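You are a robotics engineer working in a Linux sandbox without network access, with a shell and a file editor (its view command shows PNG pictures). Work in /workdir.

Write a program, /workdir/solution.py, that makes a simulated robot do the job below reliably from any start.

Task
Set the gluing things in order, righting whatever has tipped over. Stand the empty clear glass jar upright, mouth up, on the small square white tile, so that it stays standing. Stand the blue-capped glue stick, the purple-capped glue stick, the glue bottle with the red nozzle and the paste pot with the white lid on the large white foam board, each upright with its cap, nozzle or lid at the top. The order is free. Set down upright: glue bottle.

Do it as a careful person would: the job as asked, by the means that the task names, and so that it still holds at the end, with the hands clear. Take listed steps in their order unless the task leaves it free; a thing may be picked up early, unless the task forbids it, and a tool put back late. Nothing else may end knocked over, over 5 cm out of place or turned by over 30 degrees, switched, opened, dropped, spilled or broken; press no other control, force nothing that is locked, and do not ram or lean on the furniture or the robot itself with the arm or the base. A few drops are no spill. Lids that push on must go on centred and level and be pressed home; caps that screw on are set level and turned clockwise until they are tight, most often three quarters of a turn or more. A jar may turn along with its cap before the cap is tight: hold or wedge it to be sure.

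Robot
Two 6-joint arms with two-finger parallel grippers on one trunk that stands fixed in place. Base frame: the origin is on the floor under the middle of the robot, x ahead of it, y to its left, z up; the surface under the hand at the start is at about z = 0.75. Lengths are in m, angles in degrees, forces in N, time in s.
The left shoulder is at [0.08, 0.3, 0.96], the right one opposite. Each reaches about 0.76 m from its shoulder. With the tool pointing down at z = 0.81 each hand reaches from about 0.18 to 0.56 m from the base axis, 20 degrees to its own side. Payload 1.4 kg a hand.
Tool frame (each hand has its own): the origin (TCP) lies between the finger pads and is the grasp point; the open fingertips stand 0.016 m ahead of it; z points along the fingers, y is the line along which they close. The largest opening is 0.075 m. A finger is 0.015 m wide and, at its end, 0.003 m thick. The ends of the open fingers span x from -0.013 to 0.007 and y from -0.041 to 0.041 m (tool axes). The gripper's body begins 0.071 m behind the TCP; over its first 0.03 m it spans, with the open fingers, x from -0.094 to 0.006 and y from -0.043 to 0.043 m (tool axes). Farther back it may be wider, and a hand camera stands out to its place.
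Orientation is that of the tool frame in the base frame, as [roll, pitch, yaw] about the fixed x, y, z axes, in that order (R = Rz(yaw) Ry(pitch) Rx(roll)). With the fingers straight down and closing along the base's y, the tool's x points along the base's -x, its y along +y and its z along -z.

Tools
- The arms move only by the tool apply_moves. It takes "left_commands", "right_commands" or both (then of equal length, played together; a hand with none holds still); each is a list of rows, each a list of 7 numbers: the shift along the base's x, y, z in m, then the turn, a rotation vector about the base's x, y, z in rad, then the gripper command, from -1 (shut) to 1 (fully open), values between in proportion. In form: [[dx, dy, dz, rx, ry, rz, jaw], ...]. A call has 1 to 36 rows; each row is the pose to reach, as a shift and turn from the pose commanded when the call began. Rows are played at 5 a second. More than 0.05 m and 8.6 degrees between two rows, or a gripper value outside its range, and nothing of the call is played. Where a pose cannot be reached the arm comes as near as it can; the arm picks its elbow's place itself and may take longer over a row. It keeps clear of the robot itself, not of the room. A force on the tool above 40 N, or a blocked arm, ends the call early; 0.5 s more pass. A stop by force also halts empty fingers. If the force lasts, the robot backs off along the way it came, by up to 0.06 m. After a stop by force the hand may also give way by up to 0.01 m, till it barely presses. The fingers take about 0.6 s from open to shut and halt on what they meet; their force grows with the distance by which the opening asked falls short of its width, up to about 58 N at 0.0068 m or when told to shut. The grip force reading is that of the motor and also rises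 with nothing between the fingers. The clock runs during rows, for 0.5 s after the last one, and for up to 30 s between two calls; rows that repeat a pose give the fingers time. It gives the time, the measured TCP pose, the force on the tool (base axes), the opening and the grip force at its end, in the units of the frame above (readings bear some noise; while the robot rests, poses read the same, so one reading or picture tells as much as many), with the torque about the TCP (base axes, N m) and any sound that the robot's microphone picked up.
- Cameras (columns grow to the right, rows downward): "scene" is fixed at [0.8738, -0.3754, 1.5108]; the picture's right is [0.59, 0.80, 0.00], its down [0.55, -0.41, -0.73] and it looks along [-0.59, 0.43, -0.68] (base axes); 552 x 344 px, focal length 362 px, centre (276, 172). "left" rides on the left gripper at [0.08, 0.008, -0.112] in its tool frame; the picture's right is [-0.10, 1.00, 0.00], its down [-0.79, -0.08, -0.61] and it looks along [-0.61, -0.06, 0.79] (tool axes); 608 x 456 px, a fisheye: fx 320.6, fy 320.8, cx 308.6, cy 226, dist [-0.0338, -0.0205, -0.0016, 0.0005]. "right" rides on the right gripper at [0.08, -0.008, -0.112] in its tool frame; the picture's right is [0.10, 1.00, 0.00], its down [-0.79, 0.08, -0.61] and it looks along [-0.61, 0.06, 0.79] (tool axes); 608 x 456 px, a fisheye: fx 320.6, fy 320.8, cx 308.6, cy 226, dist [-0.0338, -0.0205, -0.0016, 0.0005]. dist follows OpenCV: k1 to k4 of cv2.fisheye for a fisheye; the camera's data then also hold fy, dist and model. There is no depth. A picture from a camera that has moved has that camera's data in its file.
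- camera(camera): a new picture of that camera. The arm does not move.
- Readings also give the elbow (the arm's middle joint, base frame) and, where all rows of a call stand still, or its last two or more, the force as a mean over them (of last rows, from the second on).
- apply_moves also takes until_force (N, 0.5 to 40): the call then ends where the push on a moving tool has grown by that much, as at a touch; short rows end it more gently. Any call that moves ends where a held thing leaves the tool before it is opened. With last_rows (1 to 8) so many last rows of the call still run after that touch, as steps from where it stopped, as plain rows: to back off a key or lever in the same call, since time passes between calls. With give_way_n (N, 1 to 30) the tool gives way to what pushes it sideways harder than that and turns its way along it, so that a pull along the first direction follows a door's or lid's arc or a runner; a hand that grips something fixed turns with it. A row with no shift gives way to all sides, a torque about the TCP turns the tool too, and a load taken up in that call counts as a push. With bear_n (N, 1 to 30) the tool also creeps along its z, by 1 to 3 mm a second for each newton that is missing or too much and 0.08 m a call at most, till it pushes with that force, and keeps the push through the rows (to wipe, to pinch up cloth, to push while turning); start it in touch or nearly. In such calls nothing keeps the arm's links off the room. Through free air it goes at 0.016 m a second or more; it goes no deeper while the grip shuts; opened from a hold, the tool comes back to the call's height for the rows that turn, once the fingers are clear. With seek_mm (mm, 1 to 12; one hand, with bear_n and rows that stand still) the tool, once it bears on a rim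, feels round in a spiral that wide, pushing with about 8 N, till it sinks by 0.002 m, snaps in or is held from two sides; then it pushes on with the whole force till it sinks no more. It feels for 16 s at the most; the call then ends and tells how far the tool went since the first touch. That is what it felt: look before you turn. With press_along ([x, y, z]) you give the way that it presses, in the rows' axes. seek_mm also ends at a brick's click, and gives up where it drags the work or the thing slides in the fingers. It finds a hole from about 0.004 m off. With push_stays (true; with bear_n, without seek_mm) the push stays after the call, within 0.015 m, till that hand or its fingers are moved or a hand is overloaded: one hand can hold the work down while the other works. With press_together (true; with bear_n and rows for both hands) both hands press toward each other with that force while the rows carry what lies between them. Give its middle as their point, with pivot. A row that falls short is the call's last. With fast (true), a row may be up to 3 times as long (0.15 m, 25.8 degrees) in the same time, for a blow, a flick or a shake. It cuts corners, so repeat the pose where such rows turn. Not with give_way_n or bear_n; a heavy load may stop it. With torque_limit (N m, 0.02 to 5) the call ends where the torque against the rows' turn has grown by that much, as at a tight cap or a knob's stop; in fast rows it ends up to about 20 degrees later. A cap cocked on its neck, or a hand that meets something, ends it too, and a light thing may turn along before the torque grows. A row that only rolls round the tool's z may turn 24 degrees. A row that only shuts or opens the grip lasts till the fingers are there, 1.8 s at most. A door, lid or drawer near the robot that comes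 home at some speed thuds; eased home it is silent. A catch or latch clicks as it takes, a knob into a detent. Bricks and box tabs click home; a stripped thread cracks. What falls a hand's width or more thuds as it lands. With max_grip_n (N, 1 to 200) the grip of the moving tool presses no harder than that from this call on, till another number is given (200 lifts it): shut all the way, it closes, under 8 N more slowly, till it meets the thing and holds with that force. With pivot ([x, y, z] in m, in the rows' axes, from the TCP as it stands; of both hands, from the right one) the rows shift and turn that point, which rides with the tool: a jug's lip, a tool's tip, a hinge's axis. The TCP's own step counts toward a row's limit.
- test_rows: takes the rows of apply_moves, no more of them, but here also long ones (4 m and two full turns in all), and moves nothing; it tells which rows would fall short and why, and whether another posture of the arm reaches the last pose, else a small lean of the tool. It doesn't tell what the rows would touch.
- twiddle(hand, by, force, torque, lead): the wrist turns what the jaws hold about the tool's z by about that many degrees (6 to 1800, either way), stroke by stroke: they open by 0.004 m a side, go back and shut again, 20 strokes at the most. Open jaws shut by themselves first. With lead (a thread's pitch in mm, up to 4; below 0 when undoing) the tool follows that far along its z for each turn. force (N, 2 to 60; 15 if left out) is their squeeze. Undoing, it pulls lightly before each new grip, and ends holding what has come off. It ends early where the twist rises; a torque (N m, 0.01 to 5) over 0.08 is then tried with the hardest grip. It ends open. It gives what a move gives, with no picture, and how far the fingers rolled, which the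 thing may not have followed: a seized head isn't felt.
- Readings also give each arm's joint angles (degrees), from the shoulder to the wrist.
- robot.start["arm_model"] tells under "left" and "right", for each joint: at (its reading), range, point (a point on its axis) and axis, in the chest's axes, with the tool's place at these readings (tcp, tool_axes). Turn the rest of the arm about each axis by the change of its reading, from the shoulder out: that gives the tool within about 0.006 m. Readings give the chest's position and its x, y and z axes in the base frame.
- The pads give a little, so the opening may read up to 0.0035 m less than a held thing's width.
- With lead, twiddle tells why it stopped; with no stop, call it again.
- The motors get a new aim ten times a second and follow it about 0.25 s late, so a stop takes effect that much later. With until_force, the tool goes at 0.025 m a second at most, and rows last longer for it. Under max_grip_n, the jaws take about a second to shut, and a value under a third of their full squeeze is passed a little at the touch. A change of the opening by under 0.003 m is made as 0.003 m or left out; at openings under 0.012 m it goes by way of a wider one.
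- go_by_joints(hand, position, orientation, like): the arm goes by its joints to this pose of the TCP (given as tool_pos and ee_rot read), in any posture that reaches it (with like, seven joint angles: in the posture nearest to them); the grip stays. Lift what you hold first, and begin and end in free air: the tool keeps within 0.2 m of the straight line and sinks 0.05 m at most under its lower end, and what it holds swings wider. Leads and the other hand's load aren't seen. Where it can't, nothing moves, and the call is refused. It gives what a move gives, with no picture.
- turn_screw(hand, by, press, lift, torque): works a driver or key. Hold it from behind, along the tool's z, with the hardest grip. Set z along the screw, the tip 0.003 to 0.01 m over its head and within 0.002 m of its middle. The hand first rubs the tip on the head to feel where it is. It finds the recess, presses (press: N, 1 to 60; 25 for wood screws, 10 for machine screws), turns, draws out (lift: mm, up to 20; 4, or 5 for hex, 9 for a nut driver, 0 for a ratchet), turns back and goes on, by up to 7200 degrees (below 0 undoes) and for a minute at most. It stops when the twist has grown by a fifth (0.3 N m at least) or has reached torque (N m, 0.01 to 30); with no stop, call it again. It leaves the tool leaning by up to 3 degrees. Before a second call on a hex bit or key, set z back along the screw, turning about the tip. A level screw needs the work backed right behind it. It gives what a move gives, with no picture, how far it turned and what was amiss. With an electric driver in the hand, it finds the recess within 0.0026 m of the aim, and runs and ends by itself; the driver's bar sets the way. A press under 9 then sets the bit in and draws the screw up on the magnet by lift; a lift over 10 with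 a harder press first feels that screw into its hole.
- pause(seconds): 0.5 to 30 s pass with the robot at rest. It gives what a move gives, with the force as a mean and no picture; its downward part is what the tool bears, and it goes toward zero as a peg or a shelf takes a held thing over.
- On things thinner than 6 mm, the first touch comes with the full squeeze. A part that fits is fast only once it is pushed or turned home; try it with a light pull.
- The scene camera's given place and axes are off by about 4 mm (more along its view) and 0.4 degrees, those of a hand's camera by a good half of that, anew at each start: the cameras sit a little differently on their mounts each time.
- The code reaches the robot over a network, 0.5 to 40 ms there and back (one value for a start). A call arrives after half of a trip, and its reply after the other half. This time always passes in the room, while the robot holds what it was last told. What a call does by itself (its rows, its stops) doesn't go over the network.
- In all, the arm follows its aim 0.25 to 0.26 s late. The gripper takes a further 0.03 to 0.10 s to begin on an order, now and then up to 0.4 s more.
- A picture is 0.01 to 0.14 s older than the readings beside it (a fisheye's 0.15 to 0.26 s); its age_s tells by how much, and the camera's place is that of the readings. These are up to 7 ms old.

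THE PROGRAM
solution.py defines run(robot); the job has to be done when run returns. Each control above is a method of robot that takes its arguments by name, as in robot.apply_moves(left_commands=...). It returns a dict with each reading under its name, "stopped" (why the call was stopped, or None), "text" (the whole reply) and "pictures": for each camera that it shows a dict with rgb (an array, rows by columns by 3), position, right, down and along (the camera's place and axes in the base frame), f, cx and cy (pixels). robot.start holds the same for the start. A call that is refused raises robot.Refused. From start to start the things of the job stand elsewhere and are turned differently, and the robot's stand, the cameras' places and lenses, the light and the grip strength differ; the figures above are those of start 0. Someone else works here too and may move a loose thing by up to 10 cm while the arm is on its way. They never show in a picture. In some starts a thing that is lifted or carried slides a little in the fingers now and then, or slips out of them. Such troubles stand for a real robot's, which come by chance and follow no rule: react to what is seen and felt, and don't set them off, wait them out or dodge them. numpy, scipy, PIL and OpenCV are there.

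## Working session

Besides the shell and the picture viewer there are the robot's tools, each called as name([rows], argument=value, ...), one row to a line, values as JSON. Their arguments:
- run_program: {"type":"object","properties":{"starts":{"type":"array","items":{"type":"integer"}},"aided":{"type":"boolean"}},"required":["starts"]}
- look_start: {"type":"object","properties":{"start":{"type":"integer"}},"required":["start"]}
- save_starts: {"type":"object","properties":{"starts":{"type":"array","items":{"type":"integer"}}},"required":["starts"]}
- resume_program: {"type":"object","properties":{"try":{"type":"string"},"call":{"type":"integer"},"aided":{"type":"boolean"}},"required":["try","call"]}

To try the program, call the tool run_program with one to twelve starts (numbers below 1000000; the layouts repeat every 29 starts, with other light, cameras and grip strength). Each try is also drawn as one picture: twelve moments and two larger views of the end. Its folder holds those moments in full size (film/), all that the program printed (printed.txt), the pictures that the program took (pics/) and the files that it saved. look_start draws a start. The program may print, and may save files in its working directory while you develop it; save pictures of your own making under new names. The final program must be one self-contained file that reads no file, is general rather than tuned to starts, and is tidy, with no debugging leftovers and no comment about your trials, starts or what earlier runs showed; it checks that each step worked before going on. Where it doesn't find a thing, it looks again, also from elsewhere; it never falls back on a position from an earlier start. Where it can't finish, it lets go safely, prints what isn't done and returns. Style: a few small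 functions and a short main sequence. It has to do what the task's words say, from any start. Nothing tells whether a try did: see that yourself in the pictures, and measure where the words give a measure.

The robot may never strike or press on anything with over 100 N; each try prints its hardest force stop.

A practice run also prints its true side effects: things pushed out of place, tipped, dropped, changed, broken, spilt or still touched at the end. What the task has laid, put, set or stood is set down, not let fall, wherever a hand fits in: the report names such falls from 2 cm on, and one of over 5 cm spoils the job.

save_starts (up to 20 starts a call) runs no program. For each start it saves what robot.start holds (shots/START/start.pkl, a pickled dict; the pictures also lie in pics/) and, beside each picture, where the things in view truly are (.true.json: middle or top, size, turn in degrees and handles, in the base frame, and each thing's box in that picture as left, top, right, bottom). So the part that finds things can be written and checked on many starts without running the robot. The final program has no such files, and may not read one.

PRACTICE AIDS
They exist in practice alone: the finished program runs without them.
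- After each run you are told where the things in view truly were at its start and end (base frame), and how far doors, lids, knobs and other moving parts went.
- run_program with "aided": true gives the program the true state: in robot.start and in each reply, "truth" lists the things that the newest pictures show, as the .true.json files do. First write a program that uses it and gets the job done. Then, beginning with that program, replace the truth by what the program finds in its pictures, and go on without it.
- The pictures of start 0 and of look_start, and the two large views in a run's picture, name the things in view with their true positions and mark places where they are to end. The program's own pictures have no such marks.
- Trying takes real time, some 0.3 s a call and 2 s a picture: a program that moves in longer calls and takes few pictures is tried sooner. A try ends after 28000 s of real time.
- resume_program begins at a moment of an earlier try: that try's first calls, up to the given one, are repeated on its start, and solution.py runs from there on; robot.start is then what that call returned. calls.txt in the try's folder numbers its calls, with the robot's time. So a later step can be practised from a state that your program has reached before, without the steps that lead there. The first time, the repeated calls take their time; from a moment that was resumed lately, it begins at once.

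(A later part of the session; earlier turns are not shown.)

View /workdir/view/t.png

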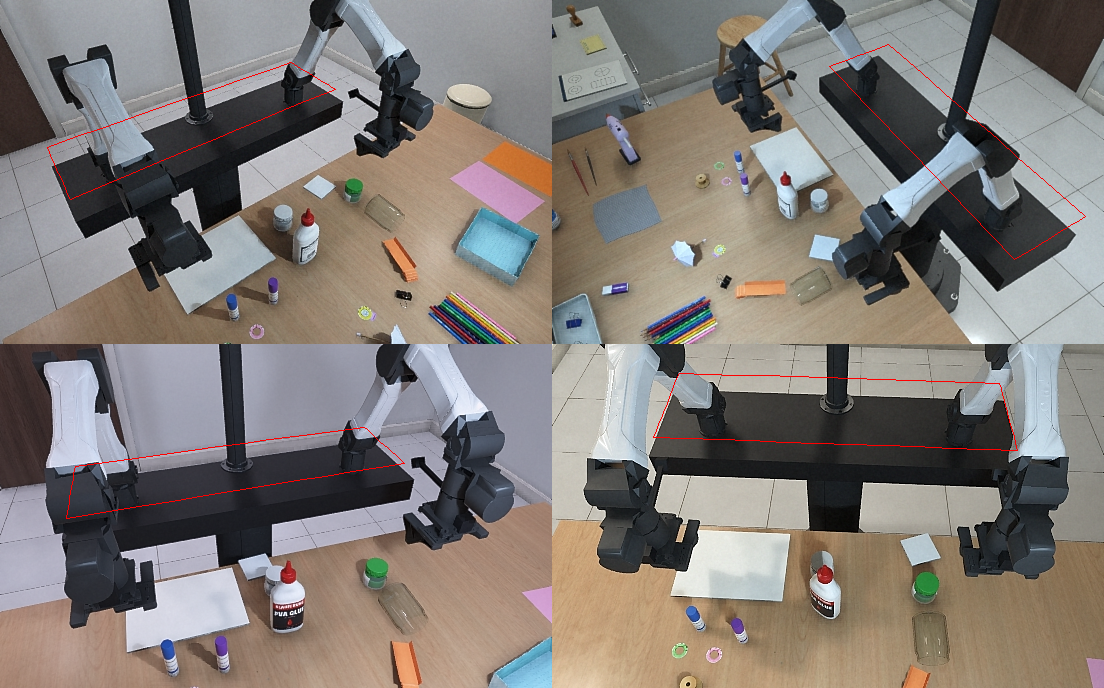

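```bash
cd /workdir; ls -la . dev runs | head -100; wc -l dev/p*.py
```

```text
.:
total 36
drwxr-xr-x  8 agent agent 4096 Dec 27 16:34 .
drwxr-xr-x 22 root  root  4096 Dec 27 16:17 ..
drwxr-xr-x  2 agent agent 4096 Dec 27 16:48 dev
drwxr-xr-x  2 agent agent 4096 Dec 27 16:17 pics
drwxr-xr-x  8 agent agent 4096 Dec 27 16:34 runs
drwxr-xr-x 42 agent agent 4096 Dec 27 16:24 shots
-rw-r--r--  1 agent agent 1430 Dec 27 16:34 solution.py
drwxr-xr-x  3 agent agent 4096 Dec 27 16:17 start0
drwxr-xr-x  2 agent agent 4096 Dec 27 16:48 view

dev:
total 88
drwxr-xr-x 2 agent agent  4096 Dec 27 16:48 .
drwxr-xr-x 8 agent agent  4096 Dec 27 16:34 ..
-rw-r--r-- 1 agent agent  1330 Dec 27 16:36 carve.py
-rw-r--r-- 1 agent agent  1271 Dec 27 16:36 carve2.py
-rw-r--r-- 1 agent agent  1669 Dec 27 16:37 colour.py
-rw-r--r-- 1 agent agent  1990 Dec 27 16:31 common.py
-rw-r--r-- 1 agent agent  1472 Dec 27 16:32 errmodel.py
-rw-r--r-- 1 agent agent  1437 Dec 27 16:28 kin.py
-rw-r--r-- 1 agent agent   658 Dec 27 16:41 look.py
-rw-r--r-- 1 agent agent 10656 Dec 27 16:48 p1_geometry.py
-rw-r--r-- 1 agent agent 10730 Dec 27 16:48 p2_vision.py
-rw-r--r-- 1 agent agent  9607 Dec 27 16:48 p3_plan.py
-rw-r--r-- 1 agent agent  2645 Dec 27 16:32 posefit.py
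-rw-r--r-- 1 agent agent  3228 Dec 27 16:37 selfcal.py
-rw-r--r-- 1 agent agent  1881 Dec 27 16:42 shapes.py

runs:
total 32
drwxr-xr-x 8 agent agent 4096 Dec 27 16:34 .
drwxr-xr-x 8 agent agent 4096 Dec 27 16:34 ..
drwxr-xr-x 4 agent agent 4096 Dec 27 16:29 003_start0
drwxr-xr-x 4 agent agent 4096 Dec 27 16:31 004_start0
drwxr-xr-x 4 agent agent 4096 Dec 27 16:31 004_start12
drwxr-xr-x 4 agent agent 4096 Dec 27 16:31 004_start8
drwxr-xr-x 4 agent agent 4096 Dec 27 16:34 005_start12
drwxr-xr-x 4 agent agent 4096 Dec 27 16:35 006_start12
  238 dev/p1_geometry.py
  201 dev/p2_vision.py
  201 dev/p3_plan.py
   45 dev/posefit.py
  685 total
```

```bash
cd /workdir; cat dev/p1_geometry.py
```

```text
"""Stand the glass jar on the tile and the four glue things on the foam board.

A pose is (x, y, z, heading, tilt): the frame is turned by tilt about y, then by heading
about z. A thing's origin is the middle of its foot, so tilt 0 is upright. A hand that
points straight down has tilt pi.
"""
from collections import namedtuple

import cv2
import numpy as np
from scipy.ndimage import map_coordinates
from scipy.optimize import least_squares
from scipy.spatial.transform import Rotation

TABLE = 0.75
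UP = np.array([0.0, 0.0, 1.0])
DEG = np.pi / 180
RNG = np.random.default_rng(0)


class Trouble(Exception):
    """A step did not work as planned."""


# ---------------------------------------------------------------- things

# A part is a frustum about the thing's z. `rims` tells which of its ends show as edges.
Part = namedtuple("Part", "low high foot head colour rims flat power", defaults=((1, 1), 1, 2))
SHAPES = {
    "board": [Part(0.005, 0.005, 0.12, 0.12, "white", flat=0.17 / 0.24, power=60)],
    "tile": [Part(0.006, 0.006, 0.035, 0.035, "white", power=60)],
    "bottle": [Part(0.134, 0.148, 0.014, 0.014, "red"),
               Part(0.150, 0.175, 0.006, 0.003, "red", (0, 1)),
               Part(0.098, 0.134, 0.033, 0.014, "solid", (0, 0), 0.72, 2.4),
               Part(0.002, 0.098, 0.033, 0.033, "solid", (1, 0), 0.64, 3)],
    "blue stick": [Part(0.054, 0.083, 0.0105, 0.0105, "blue"),
                   Part(0.0, 0.054, 0.010, 0.010, "solid", (1, 0))],
    "purple stick": [Part(0.054, 0.083, 0.0105, 0.0105, "purple"),
                     Part(0.0, 0.054, 0.010, 0.010, "solid", (1, 0))],
    "paint pot": [Part(0.041, 0.053, 0.024, 0.024, "green"),
                  Part(0.001, 0.037, 0.026, 0.026, "solid", (1, 0))],
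    "paste pot": [Part(0.041, 0.053, 0.024, 0.024, "solid", (0, 1)),
                  Part(0.001, 0.037, 0.026, 0.026, "solid", (1, 0))],
    "jar": [Part(0.001, 0.073, 0.033, 0.033, "glass", (1, 0)),
            Part(0.075, 0.088, 0.030, 0.030, "glass", (0, 1))],
}
SUPPORTS = ("board", "tile")

# Where a thing goes, and where it is gripped when upright and when lying:
# (distance from its foot, how far its axis lies beyond the TCP, width between the fingers).
Job = namedtuple("Job", "support spot upright lying")
JOBS = {
    "blue stick": Job("board", (0.035, -0.075), (0.043, 0, 0.020), (0.045, 0.017, 0.020)),
    "purple stick": Job("board", (0.035, -0.005), (0.043, 0, 0.020), (0.045, 0.017, 0.020)),
    "paste pot": Job("board", (-0.035, -0.01), (0.028, 0, 0.052), (0.028, 0, 0.052)),
    "bottle": Job("board", (0.0, 0.07), (0.146, 0, 0.028), (0.075, 0.006, 0.066)),
    "jar": Job("tile", (0, 0), (0.055, 0, 0.066), (0.052, 0, 0.066)),
}


def unit(v):
    return v / (np.linalg.norm(v, axis=-1, keepdims=True) + 1e-12)


def dot(a, b):
    return (a * b).sum(-1)


def wrap(angle):
    return (angle + np.pi) % (2 * np.pi) - np.pi


def grid(*values):
    """All combinations of the values, one a row."""
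    return np.stack(np.meshgrid(*values, indexing="ij"), -1).reshape(-1, len(values)).astype(float)


def frame(pose):
    """The axes of poses, as matrix columns."""
    ch, sh = np.cos(pose[..., 3]), np.sin(pose[..., 3])
    ct, st = np.cos(pose[..., 4]), np.sin(pose[..., 4])
    rows = [ch * ct, -sh, ch * st, sh * ct, ch, sh * st, -st, 0 * st, ct]
    return np.stack(rows, -1).reshape(pose.shape[:-1] + (3, 3))


def to_world(pose, points):
    return pose[..., None, :3] + points @ frame(pose).swapaxes(-1, -2)


def shifted(pose, along=0.0, up=0.0):
    """Poses moved along their own z and upward."""
    moved = np.array(pose)
    moved[..., :3] += along * frame(pose)[..., 2] + up * UP
    return moved


def is_upright(pose):
    return abs(wrap(pose[4])) < 15 * DEG


def distance_to(name, pose, points):
    """Signed distance from points to a thing, each part taken as round."""
    local = (points - pose[:3]) @ frame(pose)
    radial, z, nearest = np.hypot(local[..., 0], local[..., 1]), local[..., 2], np.inf
    for part in SHAPES[name]:
        out = radial - np.interp(z, [part.low, part.high], [part.foot, part.head])
        over = np.maximum(part.low - z, z - part.high)
        gap = np.hypot(out.clip(0), over.clip(0)) + np.maximum(out, over).clip(None, 0)
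        nearest = np.minimum(nearest, gap)
    return nearest


def ring(part, end, angles):
    """Points on a part's foot (end 0) or head (end 1)."""
    c, s = np.cos(angles), np.sin(angles)
    radius = (part.foot, part.head)[end] * (abs(c) ** part.power + abs(s) ** part.power) ** (-1 / part.power)
    return np.stack([radius * c * part.flat, radius * s, 0 * c + (part.low, part.high)[end]], -1)


def skin(name):
    """A few points on a thing's surface, in its own frame."""
    angles = np.arange(8) * np.pi / 4
    return np.vstack([ring(part, end, angles) for part in SHAPES[name] for end in (0, 1)])


# ---------------------------------------------------------------- arms

UPPER_ARM, FOREARM = 0.264, 0.2522
CAMERA = np.array([0.08, 0.0, -0.112])
# The open hand as balls (x, y, z, radius) in the tool frame.
FINGER = np.array([[2, 39.5, 12, 5], [-8, 39.5, 12, 5], [0, 42, -3, 7], [-16, 42, -3, 7],
                   [-2, 46, -20, 9], [-26, 46, -20, 9], [-4, 50, -40, 12], [-26, 50, -40, 12],
                   [-48, 50, -44, 12], [-4, 50, -60, 12], [-32, 50, -60, 12], [-60, 50, -58, 12],
                   [-86, 50, -58, 12]]) / 1000
PALM = np.vstack([grid([-12, -44, -76], [-25, 0, 25], [-72], [17]),
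                  grid([-44], [0], [-100, -133, -166], [35]),
                  grid([5, 30, 55], [0], [-115], [12]), [[88, 0, -120, 24]]]) / 1000
HAND = np.vstack([PALM, FINGER, FINGER * [1, -1, 1, 1]])


def linkage(sign, tcp, axes):
    """The six joints' places and axes at tool poses, and the angle left to the nearest limit."""
    tool_x, tool_z = axes[..., 0], axes[..., 2]
    wrist = tcp - 0.0436 * tool_x - 0.1665 * tool_z
    base = np.array([0.06, 0.3 * sign, 0.96]) + 0 * wrist
    out = unit((wrist - base) * [1, 1, 0])
    across = np.cross(UP, out)
    link = unit(tool_z - dot(tool_z, across)[..., None] * across)
    hinge = np.cross(link, across)
    shoulder, knuckle = base + 0.02 * out, wrist - 0.074 * link
    span = knuckle - shoulder
    cosine = (dot(span, span) - UPPER_ARM ** 2 - FOREARM ** 2) / (2 * UPPER_ARM * FOREARM)
    bend = np.arccos(cosine.clip(-1, 1))
    lean = (np.arctan2(dot(span, out), span[..., 2])
            - np.arctan2(FOREARM * np.sin(bend), UPPER_ARM + FOREARM * np.cos(bend)))
    elbow = shoulder + UPPER_ARM * (np.sin(lean)[..., None] * out + np.cos(lean)[..., None] * UP)
    nod = wrap(np.arctan2(dot(link, out), link[..., 2]) - lean - bend - 13.8 * DEG)
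    swing = np.arcsin(dot(tool_z, across).clip(-1, 1))
    roll = np.arccos(dot(hinge, -tool_x).clip(-1, 1))
    slack = np.min([bend - 15 * DEG, 155 * DEG - bend, lean + 60 * DEG, 88 * DEG - abs(nod),
                    75 * DEG - abs(swing), 118 * DEG - roll, out[..., 0] + 0.1], axis=0)
    places = np.stack([base, shoulder, elbow, knuckle, wrist, wrist], -2)
    return places, np.stack([UP + 0 * out, across, across, across, hinge, tool_z], -2), slack


def arm_balls(sign, poses):
    """Centres and radii of balls that cover hand, wrist and forearm, and the joints' slack."""
    places, axes, slack = linkage(sign, poses[..., :3], frame(poses))
    elbow, knuckle, wrist = places[..., 2, :], places[..., 3, :], places[..., 4, :]
    links = [wrist + 0.045 * axes[..., 4, :]] + [knuckle + u * (elbow - knuckle) for u in (0, 0.2, 0.4, 0.6)]
    centres = np.concatenate([to_world(poses, HAND[:, :3]), np.stack(links, -2)], -2)
    return centres, np.r_[HAND[:, 3], [0.048] * len(links)], slack


class Arm:
    """One arm. It is moved in true poses: `offsets` holds what its joint readings are off by."""

    def __init__(self, robot, side):
        self.robot, self.side, self.sign = robot, side, 1 if side == "left" else -1
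        self.offsets, self.camera_shift, self.jaw = np.zeros(6), np.zeros(3), 1.0
        self.note(robot.start)

    def note(self, reply):
        self.tcp = np.array(reply[self.side + "_tool_pos"])
        self.axes = Rotation.from_euler("xyz", reply[self.side + "_ee_rot"], degrees=True).as_matrix()
        self.opening = reply[self.side + "_opening"]

    def corrected(self, tcp, axes, sense=1):
        """True tool places for read ones, or the reverse with sense -1."""
        places, joint_axes, _ = linkage(self.sign, tcp, axes)
        shift = sense * self.offsets @ np.cross(joint_axes, tcp[..., None, :] - places)
        return tcp + shift, Rotation.from_rotvec(sense * self.offsets @ joint_axes).as_matrix() @ axes

    @property
    def pose(self):
        tcp, axes = self.corrected(self.tcp, self.axes)
        heading = np.arctan2(-axes[0, 1], axes[1, 1])
        ahead = axes[0, 2] * np.cos(heading) + axes[1, 2] * np.sin(heading)
        return np.r_[tcp, heading, np.arctan2(ahead, axes[2, 2]) % (2 * np.pi)]

    def play(self, steps, **options):
        """One call with rows of (shift, turn); whatever stops it is trouble."""
        rows = [[*map(float, step), self.jaw] for step in steps]
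        reply = self.robot.apply_moves(**{self.side + "_commands": rows}, **options)
        self.note(reply)
        return reply["stopped"]

    def steps_to(self, poses):
        tcp, axes = self.corrected(poses[:, :3], frame(poses), -1)
        return np.c_[tcp - self.tcp, Rotation.from_matrix(axes @ self.axes.T).as_rotvec()]

    def move(self, goal, speed=0.15, **options):
        """Go straight to a pose, easing in and out."""
        start = self.pose
        way = max(np.linalg.norm(goal[:3] - start[:3]), 0.3 * np.linalg.norm(goal[3:] - start[3:]))
        count = int(np.clip(np.ceil(7.5 * way / speed), 2, 36))
        eased = (1 - np.cos(np.linspace(0, np.pi, count + 1)[1:, None])) / 2
        stopped = self.play(self.steps_to(start + eased * (goal - start)), **options)
        if stopped:
            raise Trouble(stopped)

    def settle(self, goal, tolerance=0.0015):
        """Take out what sag and friction leave between the hand and a pose."""
        for _ in range(5):
            step = self.steps_to(goal[None])[0]
            if np.linalg.norm(step[:3]) > 0.03:
                raise Trouble("the hand fell short of its pose")
            if max(np.linalg.norm(step[:3]), 0.12 * np.linalg.norm(step[3:])) < tolerance:
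                return
            stopped = self.play([0.5 * step, 0.85 * step])
            if stopped:
                raise Trouble(stopped)

    def set_jaw(self, value, **options):
        self.jaw = value
        self.play(np.zeros((5, 6)), **options)
```

```bash
cd /workdir; cat dev/p2_vision.py; cat dev/p3_plan.py
```

```text
# ---------------------------------------------------------------- pictures

COLOURS = ("white", "solid", "glass", "red", "purple", "blue", "green")
HUES = {"red": -1, "purple": 60, "blue": 133, "green": -142}
EDGE = 1.5          # pixels on either side of an edge at which colours are compared


def ramp(value, low, high):
    return ((value - low) / (high - low)).clip(0, 1)


def colour_maps(rgb, table_pixels):
    """For each of COLOURS, how much each pixel looks like it. The table's wood sets the balance."""
    logs = np.log(cv2.GaussianBlur(rgb.astype(np.float32), (0, 0), 0.8) + 4)
    tones = np.dstack([logs[..., 0] - logs[..., 1], logs[..., 2] - logs[..., 1], logs[..., 1]])
    wood = tones[table_pixels]
    warmth = wood[:, 0] - wood[:, 1]
    wood = wood[(warmth > 0.2) & (warmth < 0.6) & (wood[:, 2] > 4.2)]
    red, blue, light = np.moveaxis(tones - np.median(wood, 0), -1, 0)
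    pale, green = (blue - red) / 0.45, -(red + 0.8 * blue)
    chroma = np.hypot(red + 0.21, blue - 0.24)
    hue = np.arctan2(blue - 0.24, red + 0.21)
    not_wood = np.maximum(ramp(pale, 0.1, 0.9), ramp(abs(green), 0.12, 0.4))
    maps = {"white": ramp(pale.clip(0, 1) + 1.5 * light.clip(-0.3, 0.5), 0, 1.6) * ramp(chroma, 0.6, 0.35),
            "solid": not_wood * (0.7 + 0.6 * ramp(light, 0.45, -0.25)),
            "glass": (green.clip(-0.03, 0.1) / 0.07 - light.clip(-0.5, 0.4)) * ramp(chroma, 0.8, 0.5)}
    for name, angle in HUES.items():
        maps[name] = ramp(abs(wrap(hue - angle * DEG)), 38 * DEG, 20 * DEG) * ramp(chroma, 0.15, 0.65)
    return np.stack([maps[name] for name in COLOURS]).astype(np.float32)


class View:
    """A picture, from an arm's camera or (arm None) from the scene camera."""

    def __init__(self, picture, arm, arms):
        self.arm, self.dist = arm, picture.get("dist")
        self.focal = np.array([picture["f"], picture.get("fy", picture["f"])])
        self.centre = np.array([picture["cx"], picture["cy"]])
        axes = Rotation.from_matrix(np.array([picture[k] for k in ("right", "down", "along")]).T)
        self.given = self.eye, self.axes = np.array(picture["position"]), axes.as_matrix()
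        self.tool = (arm.tcp, arm.axes) if arm else None
        hidden = self.robot_mask(picture["rgb"].shape[:2], arms)
        spots = self.project(grid(np.arange(0.25, 0.8, 0.01), np.arange(-0.6, 0.6, 0.01), [TABLE]))
        spots = spots[((spots > 0) & (spots < hidden.shape[::-1])).all(1)].astype(int)
        self.maps = colour_maps(picture["rgb"], (spots[:, 1], spots[:, 0]))
        self.maps[:, hidden > 0] = np.nan

    def robot_mask(self, size, arms):
        """The pixels that show the robot itself or lie outside a fisheye's circle."""
        mask = np.zeros(size, np.uint8)
        if self.arm:
            mask[np.hypot(*(np.indices(size)[::-1] - self.centre[:, None, None])) > 308] = 1
            edge = np.array([[7, 0, 17], [7, 4, 17], [-13, 0, 17], [7, 25, -45], [7, 25, -71], [7, 0, -71],
                             [-35, 0, -20], [-97, 0, -47]]) / 1000 + [0, self.arm.opening / 2, 0]
            palm = grid([-0.097, 0.007], [-0.05, 0, 0.05], [-0.052, -0.1])
            for piece in (edge, edge * [1, -1, 1], palm):
                corners = self.project(self.arm.tcp + piece @ self.arm.axes.T).astype(np.int32)
                cv2.fillConvexPoly(mask, cv2.convexHull(corners), 1)
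            return cv2.dilate(mask, np.ones((11, 11)))
        for arm in arms:
            centres, radii, _ = arm_balls(arm.sign, arm.pose)
            sizes = (radii + 0.01) * self.focal[0] / np.linalg.norm(centres - self.eye, axis=1)
            for (u, v), size in zip(self.project(centres).astype(int).tolist(), sizes):
                cv2.circle(mask, (u, v), int(size), 1, -1)
        return mask

    def place(self, scene_error):
        """Put the camera where the calibration says it truly was."""
        eye, axes = self.given
        if self.arm:
            tcp, tool_axes = self.arm.corrected(*self.tool)
            turn = tool_axes @ self.tool[1].T
            self.eye = tcp + turn @ (eye - self.tool[0]) + tool_axes @ self.arm.camera_shift
        else:
            turn, self.eye = Rotation.from_rotvec(scene_error[3:]).as_matrix(), eye + scene_error[:3]
        self.axes = turn @ axes

    def project(self, points):
        local = (points - self.eye) @ self.axes
        if self.dist is None:
            return local[..., :2] / local[..., 2:].clip(0.01) * self.focal + self.centre
        off_axis = np.hypot(local[..., 0], local[..., 1]) + 1e-9
        angle = np.arctan2(off_axis, local[..., 2]).clip(0, 1.4)
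        bent = angle * np.polyval([*self.dist[::-1], 1], angle ** 2)
        return local[..., :2] * (bent / off_axis)[..., None] * self.focal + self.centre

    def sample(self, colour, points):
        """A colour map's values at points in space; NaN where the picture doesn't show them."""
        pixels = self.project(points)
        return map_coordinates(self.maps[COLOURS.index(colour)], [pixels[..., 1], pixels[..., 0]],
                               order=1, cval=np.nan)


def outline(part, poses, eye):
    """A part's outline seen from the eye: points, outward directions, and the length each stands for.

    Hidden points have length 0; the inner half of a glass's mouth has a negative one.
    """
    count = 96 if part.low == part.high else 48
    angles = (np.arange(count) + 0.5) * 2 * np.pi / count
    foot, head = ring(part, 0, angles), ring(part, 1, angles)
    along = (ring(part, 0, angles + 1e-3) - foot) * 2e3 * np.pi / count
    axes = frame(poses)
    eye = np.einsum("nji,nj->ni", axes, eye - poses[:, :3])[:, None]
    facing = dot(eye - foot, np.cross(along, head - foot + 1e-6 * UP)) > 0
    points, tangents, lengths = [], [], []
    stride = 2 if part.foot > 0.02 else 4
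    for end, rim in enumerate((foot, head)):
        if part.rims[end]:
            shown = 1.0 * (facing != ((eye[..., 2] > part.high) if end else (eye[..., 2] < part.low)))
            if end and part.colour == "glass":
                shown = 2 * shown - 1
            points.append(rim[::stride] + 0 * eye)
            tangents.append(along[::stride] * stride + 0 * eye)
            lengths.append(shown[:, ::stride])
    change = np.diff(facing.astype(int), prepend=facing[:, -1:])
    steps = int(np.ceil((part.high - part.low) / 0.006))
    for k in (change.argmax(1), change.argmin(1)) if steps else ():
        side = (head - foot)[k][:, None]
        points.append(foot[k][:, None] + (np.arange(steps)[:, None] + 0.5) / steps * side)
        tangents.append(np.repeat(side / steps, steps, 1))
        lengths.append(np.repeat(change.any(1, keepdims=True), steps, 1))
    points, tangents, lengths = (np.concatenate(v, 1) for v in (points, tangents, lengths))
    outward = np.cross(tangents, unit(points - eye))
    lengths = lengths * np.linalg.norm(outward, axis=-1)
    outward = unit(outward) * np.sign(dot(outward, points - (part.low + part.high) / 2 * UP))[..., None]
    return to_world(poses, points), outward @ axes.swapaxes(1, 2), lengths


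def unhidden(points, eye, others):
    """Which points no other thing hides from the eye."""
    sight = points[..., None, :] + unit(eye - points)[..., None, :] * np.arange(0.008, 0.24, 0.012)[:, None]
    seen = np.ones(points.shape[:-1], bool)
    for name, pose in others.items():
        if name not in SUPPORTS + ("jar",):
            seen &= distance_to(name, pose, sight).min(-1) > 0.002
    return seen


Edges = namedtuple("Edges", "view name local normals weights")


def find_edges(view, name, pose, others, reach):
    """Search `reach` pixels across a thing's outline for its edges.

    Each edge found is a plane through the camera (normals, in the camera's axes) on which
    a point of the thing (local) should lie.
    """
    offsets = np.arange(-reach - EDGE, reach + EDGE + 0.1, 0.5)
    span, found = int(4 * EDGE), []
    for part in SHAPES[name]:
        points, outward, lengths = (v[0] for v in outline(part, pose[None], view.eye))
        pixel = np.linalg.norm(points - view.eye, axis=1, keepdims=True) / view.focal[0]
        across = view.sample(part.colour, points[:, None] + (outward * pixel)[:, None] * offsets[:, None])
        contrast = np.nan_to_num(across[:, :-span] - across[:, span:]) * np.sign(lengths)[:, None]
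        at = offsets[:-span] + EDGE
        best = (contrast * (1 - 0.3 * (at / reach) ** 2)).argmax(1)
        peak = (contrast - 0.6 * contrast[np.arange(len(best)), best, None]).clip(0)
        peak *= abs(at - at[best, None]) <= 2
        miss = (peak @ at / (peak.sum(1) + 1e-9))[:, None]
        weights = ramp(contrast[np.arange(len(best)), best], 0.05, 0.4) * unhidden(points, view.eye, others)
        weights *= np.sqrt((abs(lengths) / pixel[:, 0] / 4).clip(0, 1))
        normals = (outward - unit(points - view.eye) * miss / view.focal[0]) @ view.axes
        found.append(((points - pose[:3]) @ frame(pose), normals, weights))
    return Edges(view, name, *(np.concatenate(v) for v in zip(*found)))


def edge_misses(edges, pose, scale):
    """How far a thing's points lie off their edges; misses beyond `scale` pixels count little."""
    view = edges.view
    miss = dot(unit(to_world(pose, edges.local) - view.eye) @ view.axes, edges.normals) * view.focal[0] / scale
    return edges.weights * np.sign(miss) * np.sqrt(np.log1p(miss ** 2))


def calibrate(views, arms, things, reaches):
    """Fit the joints' offsets, the cameras' places and the supports' poses to the supports' edges."""
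    names = [name for name in SUPPORTS if name in things]

    def apply(x):
        for arm, values in zip(arms, x[:18].reshape(2, 9)):
            arm.offsets, arm.camera_shift = values[:6], values[6:]
        for view in views:
            view.place(x[18:24])
        for name, (px, py, heading) in zip(names, x[24:].reshape(-1, 3)):
            things[name] = np.array([px, py, TABLE, heading, 0])

    def misses(x, edges, scale):
        apply(x)
        drift = [(view.arm.corrected(*view.tool)[0] - view.tool[0]) / 0.008 for view in views if view.arm]
        return np.concatenate([0.5 * edge_misses(e, things[e.name], scale) for e in edges] + drift + [x[:24] / spread])

    spread = np.array(([2 * DEG] * 6 + [0.002] * 3) * 2 + [0.005] * 3 + [0.4 * DEG] * 3)
    x = np.concatenate([np.r_[arm.offsets, arm.camera_shift] for arm in arms] + [np.zeros(6)]
                       + [things[name][[0, 1, 3]] for name in names])
    for reach in reaches:
        edges = [find_edges(view, name, things[name], things, reach) for view in views for name in names]
        x = least_squares(misses, x, x_scale=0.01, max_nfev=6, args=(edges, max(reach / 5, 0.8))).x
        apply(x)
    return x[18:24]


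# ---------------------------------------------------------------- planning

CELL = 0.01
CORNER = np.array([-0.1, -0.9])
CELLS = CORNER + CELL * grid(np.arange(120), np.arange(180)).reshape(120, 180, 2)
HOVER = 0.075       # how far the hand stands back from a thing before and after holding it
LIFT = 0.018        # how high a thing is carried


class World:
    """What is known of the table: the things' poses, and how high it is elsewhere."""

    def __init__(self):
        self.things = {}
        self.relief = np.full(CELLS.shape[:2], 0.93)

    def without(self, name):
        return {other: pose for other, pose in self.things.items() if other != name}

    def height(self, points):
        cell = np.round((points[..., :2] - CORNER) / CELL).astype(int).clip(0, np.array(self.relief.shape) - 1)
        return self.relief[cell[..., 0], cell[..., 1]]

    def depth_on(self, support, points):
        """How far inside a support's edge points lie."""
        part, pose = SHAPES[support][0], self.things[support]
        local = (points[..., :2] - pose[:2]) @ frame(pose)[:2, :2]
        return (part.foot * np.array([part.flat, 1]) - abs(local)).min(-1)

    def floor(self, points):
        """The height of the table or support under points."""
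        level = np.full(points.shape[:-1], TABLE)
        for support in SUPPORTS:
            if support in self.things:
                level[self.depth_on(support, points) > 0] = TABLE + SHAPES[support][0].high
        return level

    def gaps(self, points, radii, ignore=None):
        """Free space round balls; the ground is known better than the things, so it may be nearer."""
        gap = points[..., 2] - self.height(points) + 0.008
        for name, pose in self.without(ignore).items():
            if name not in SUPPORTS:
                gap = np.minimum(gap, distance_to(name, pose, points))
        return gap - radii


def awkwardness(gap, slack):
    """The cost of a pose with this much free space and this far from the joints' limits."""
    cost = 6 * np.exp(-gap.clip(0) / 0.01) + 2 * np.exp(-slack.clip(0) / (12 * DEG))
    return np.where((gap > 0.005) & (slack > 5 * DEG), cost, np.inf)


def pose_cost(world, arm, poses, ignore=None):
    """Awkwardness of hand poses."""
    cost = np.full(poses.shape[:-1], np.inf)
    within = linkage(arm.sign, poses[..., :3], frame(poses))[2] > 0
    centres, radii, slack = arm_balls(arm.sign, poses[within])
    cost[within] = awkwardness(world.gaps(centres, radii, ignore).min(-1), slack)
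    return cost


def route(world, arm, goal, load=None):
    """Corners of a short, roomy way to a pose. A load (name, points in the tool frame) stays low."""
    start = arm.pose
    spread = np.array([0.08, 0.08, 0.012, 0.3, 0] if load else [0.07, 0.07, 0.1, 0.4, 0.3])
    best, best_cost = np.linspace(start, goal, 4), np.inf
    for attempt in range(8):
        ways = np.repeat(best[None], 60, 0)
        size = RNG.random((59, 1, 1)) * (0.5 if best_cost < np.inf else 1 + attempt / 4)
        noise = RNG.normal(size=(59, 2, 5)) + RNG.normal(size=(59, 1, 5))
        ways[1:, 1:3] += size * spread * noise
        ways[1:, 1:3, 2] = np.maximum(ways[1:, 1:3, 2], min(start[2], goal[2]))
        legs = np.diff(ways, axis=1)
        lengths = np.linalg.norm(legs * [1, 1, 1, 0.12, 0.12], axis=-1)
        poses = ways[:, :3, None] + legs[:, :, None] * np.linspace(0.08, 1, 12)[:, None]
        cost = 1 + pose_cost(world, arm, poses, load and load[0])
        if load:
            points = to_world(poses, load[1])
            cost += awkwardness(world.gaps(points, 0, load[0]).min(-1), np.array(1.0))
            cost += 100 * (points[..., 2].min(-1) - TABLE) + 8 * (world.height(points) > TABLE + 0.01).mean(-1)
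        cost = (cost.mean(-1) * (lengths + 0.01)).sum(-1)
        if cost.min() < best_cost:
            best, best_cost = ways[cost.argmin()], cost.min()
        if best_cost < np.inf and attempt >= 2:
            return best[1:]
    raise Trouble("found no clear way")


def travel(world, arm, goal, load=None):
    for corner in route(world, arm, goal, load):
        arm.move(corner, 0.07 if load else 0.18)


TILTS = np.arange(0, 360, 10) * DEG     # the hand's tilt against that of the thing it holds
HEADINGS = np.arange(-165, 166, 15) * DEG


def alike(pose):
    """The poses, alike to the eye, in which a hand can hold a thing with level fingers."""
    if abs(np.sin(pose[4])) < 0.5:
        return grid(*pose[:3, None], HEADINGS, pose[4:])
    return np.array([[*pose[:3], wrap(pose[3]), pose[4]], [*pose[:3], wrap(pose[3] + np.pi), -pose[4]]])


def hand_for(poses, tilt, grip):
    """The hand's poses for holding a thing at poses."""
    hand = shifted(poses, grip[0])
    hand[..., 4] = (hand[..., 4] + tilt) % (2 * np.pi)
    return shifted(hand, -grip[1])


def hold_costs(world, arms, name, poses, grip):
    """Cost of taking or leaving a thing at each of the poses, by arm and tilt: [pose, arm, tilt]."""
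    hands = hand_for(np.repeat(poses[:, None], len(TILTS), 1), TILTS, grip)
    pitch = np.pi - hands[..., 4]
    fits = (pitch > -45 * DEG) & (pitch < 75 * DEG) & (abs(hands[..., 3]) < 170 * DEG)
    foot = np.zeros(5)
    palm = to_world(hand_for(np.zeros((len(TILTS), 5)), TILTS, grip), PALM[:, :3])
    fits &= (distance_to(name, foot, palm) - PALM[:, 3]).min(-1) > 0.004
    costs = np.full((len(poses), len(arms), len(TILTS)), np.inf)
    for i, arm in enumerate(arms):
        stages = [hands[fits], shifted(hands[fits], -HOVER), shifted(hands[fits], up=LIFT + 0.005)]
        cost = sum(weight * pose_cost(world, arm, stage, name) for weight, stage in zip((1, 0.5, 0.2), stages))
        costs[:, i][fits] = cost + 0.8 * (pitch[fits] - 20 * DEG) ** 2
    return costs


def roominess_cost(world, name, poses):
    """Cost of the room that a thing itself has at poses."""
    points = to_world(poses, skin(name))
    points[..., 2] = points[..., 2].clip(TABLE + 0.02)
    gap = world.gaps(points, 0, name).min(-1)
    return awkwardness(gap - 0.004, np.array(1.0))


def goal_poses(world, name):
    """Upright poses on a thing's support, and how far each is from the thing's own spot."""
    job = JOBS[name]
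    support, part = world.things[job.support].copy(), SHAPES[job.support][0]
    support[3] = wrap(2 * support[3]) / 2
    spots = np.zeros((1, 2))
    if job.support == "board":
        spots = np.vstack([job.spot, grid([-0.04, 0, 0.04], np.linspace(-0.075, 0.075, 5))])
    places = to_world(support, np.c_[spots, np.full(len(spots), part.high)])
    poses = np.vstack([alike(np.r_[place, 0, 0]) for place in places])
    away = np.repeat(np.linalg.norm(spots - job.spot, axis=1), len(HEADINGS))
    return poses, 15 * away + roominess_cost(world, name, poses)


def resting_poses(world, name):
    """Poses on the bare table, clear of everything, in which a thing can wait for a new grip."""
    pose, body = world.things[name], SHAPES[name][-1 if name == "bottle" else 0]
    upright = is_upright(pose)
    places = grid(np.arange(0.25, 0.6, 0.03), np.arange(-0.6, 0.6, 0.03), [TABLE], HEADINGS[::2], [0])
    if not upright:
        places[:, 2] += max(part.foot * part.flat for part in SHAPES[name])
        places = shifted(np.vstack([places + [0, 0, 0, 0, turn] for turn in (np.pi / 2, -np.pi / 2)]), -0.04)
    away = np.linalg.norm(places[:, :2] - pose[:2], axis=1)
    points = to_world(places, skin(name) * [1.8, 1.8, 1])
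    bare = (world.height(points) < TABLE + 0.001).all(-1) & (away < 0.4)
    return places[bare], 4 * away[bare] + roominess_cost(world, name, places[bare])


Plan = namedtuple("Plan", "cost name arm grip tilt source target final")


def plan_move(world, arms, name):
    """The best way to take a thing to its goal or, where one grip can't do that, part of the way."""
    source = alike(world.things[name])
    grip = JOBS[name].upright if is_upright(source[0]) else JOBS[name].lying
    take = hold_costs(world, arms, name, source, grip)
    goals, goal_cost = goal_poses(world, name)
    leave = hold_costs(world, arms, name, goals, grip) + goal_cost[:, None, None]
    targets, total, final = goals, take.min(0) + leave, True
    if total.min() > 14:
        rests, rest_cost = resting_poses(world, name)
        at_rest = hold_costs(world, arms, name, rests, grip)
        onward = (at_rest + leave.min(0)).min((1, 2))
        by_rest = take.min(0) + at_rest + (rest_cost + onward + 4)[:, None, None]
        if by_rest.size and by_rest.min() < total.min():
            targets, total, final = rests, by_rest, False
    target, arm, tilt = np.unravel_index(total.argmin(), total.shape)
    return Plan(total.min(), name, arms[arm], grip, TILTS[tilt], source[take[:, arm, tilt].argmin()],
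                targets[target], final)


def lookouts(world, arm, point, count):
    """Up to `count` unlike hand poses from which the camera sees a point clear of the fingers."""
    choices = grid([0.25, 0.3, 0.36, 0.44, 0.52], HEADINGS, np.pi - np.arange(-20, 41, 10) * DEG)
    poses = np.c_[np.tile(point, (len(choices), 1)), choices[:, 1:]]
    sight = choices[:, :1] * [-np.sin(20 * DEG), 0, np.cos(20 * DEG)] + CAMERA
    poses[:, :3] = to_world(poses, -sight[:, None])[:, 0]
    cost, chosen = pose_cost(world, arm, shifted(poses, up=-0.015)) + 5 * choices[:, 0], []
    cost += pose_cost(world, arm, poses) + 0.5 * abs(poses[:, 4] - np.pi)
    while len(chosen) < count and cost.min() < np.inf:
        chosen.append(poses[cost.argmin()])
        apart = np.linalg.norm((poses - chosen[-1]) * [6, 6, 6, 1, 1.5], axis=1)
        cost = cost + 4 * np.exp(-apart ** 2)
    return chosen
```

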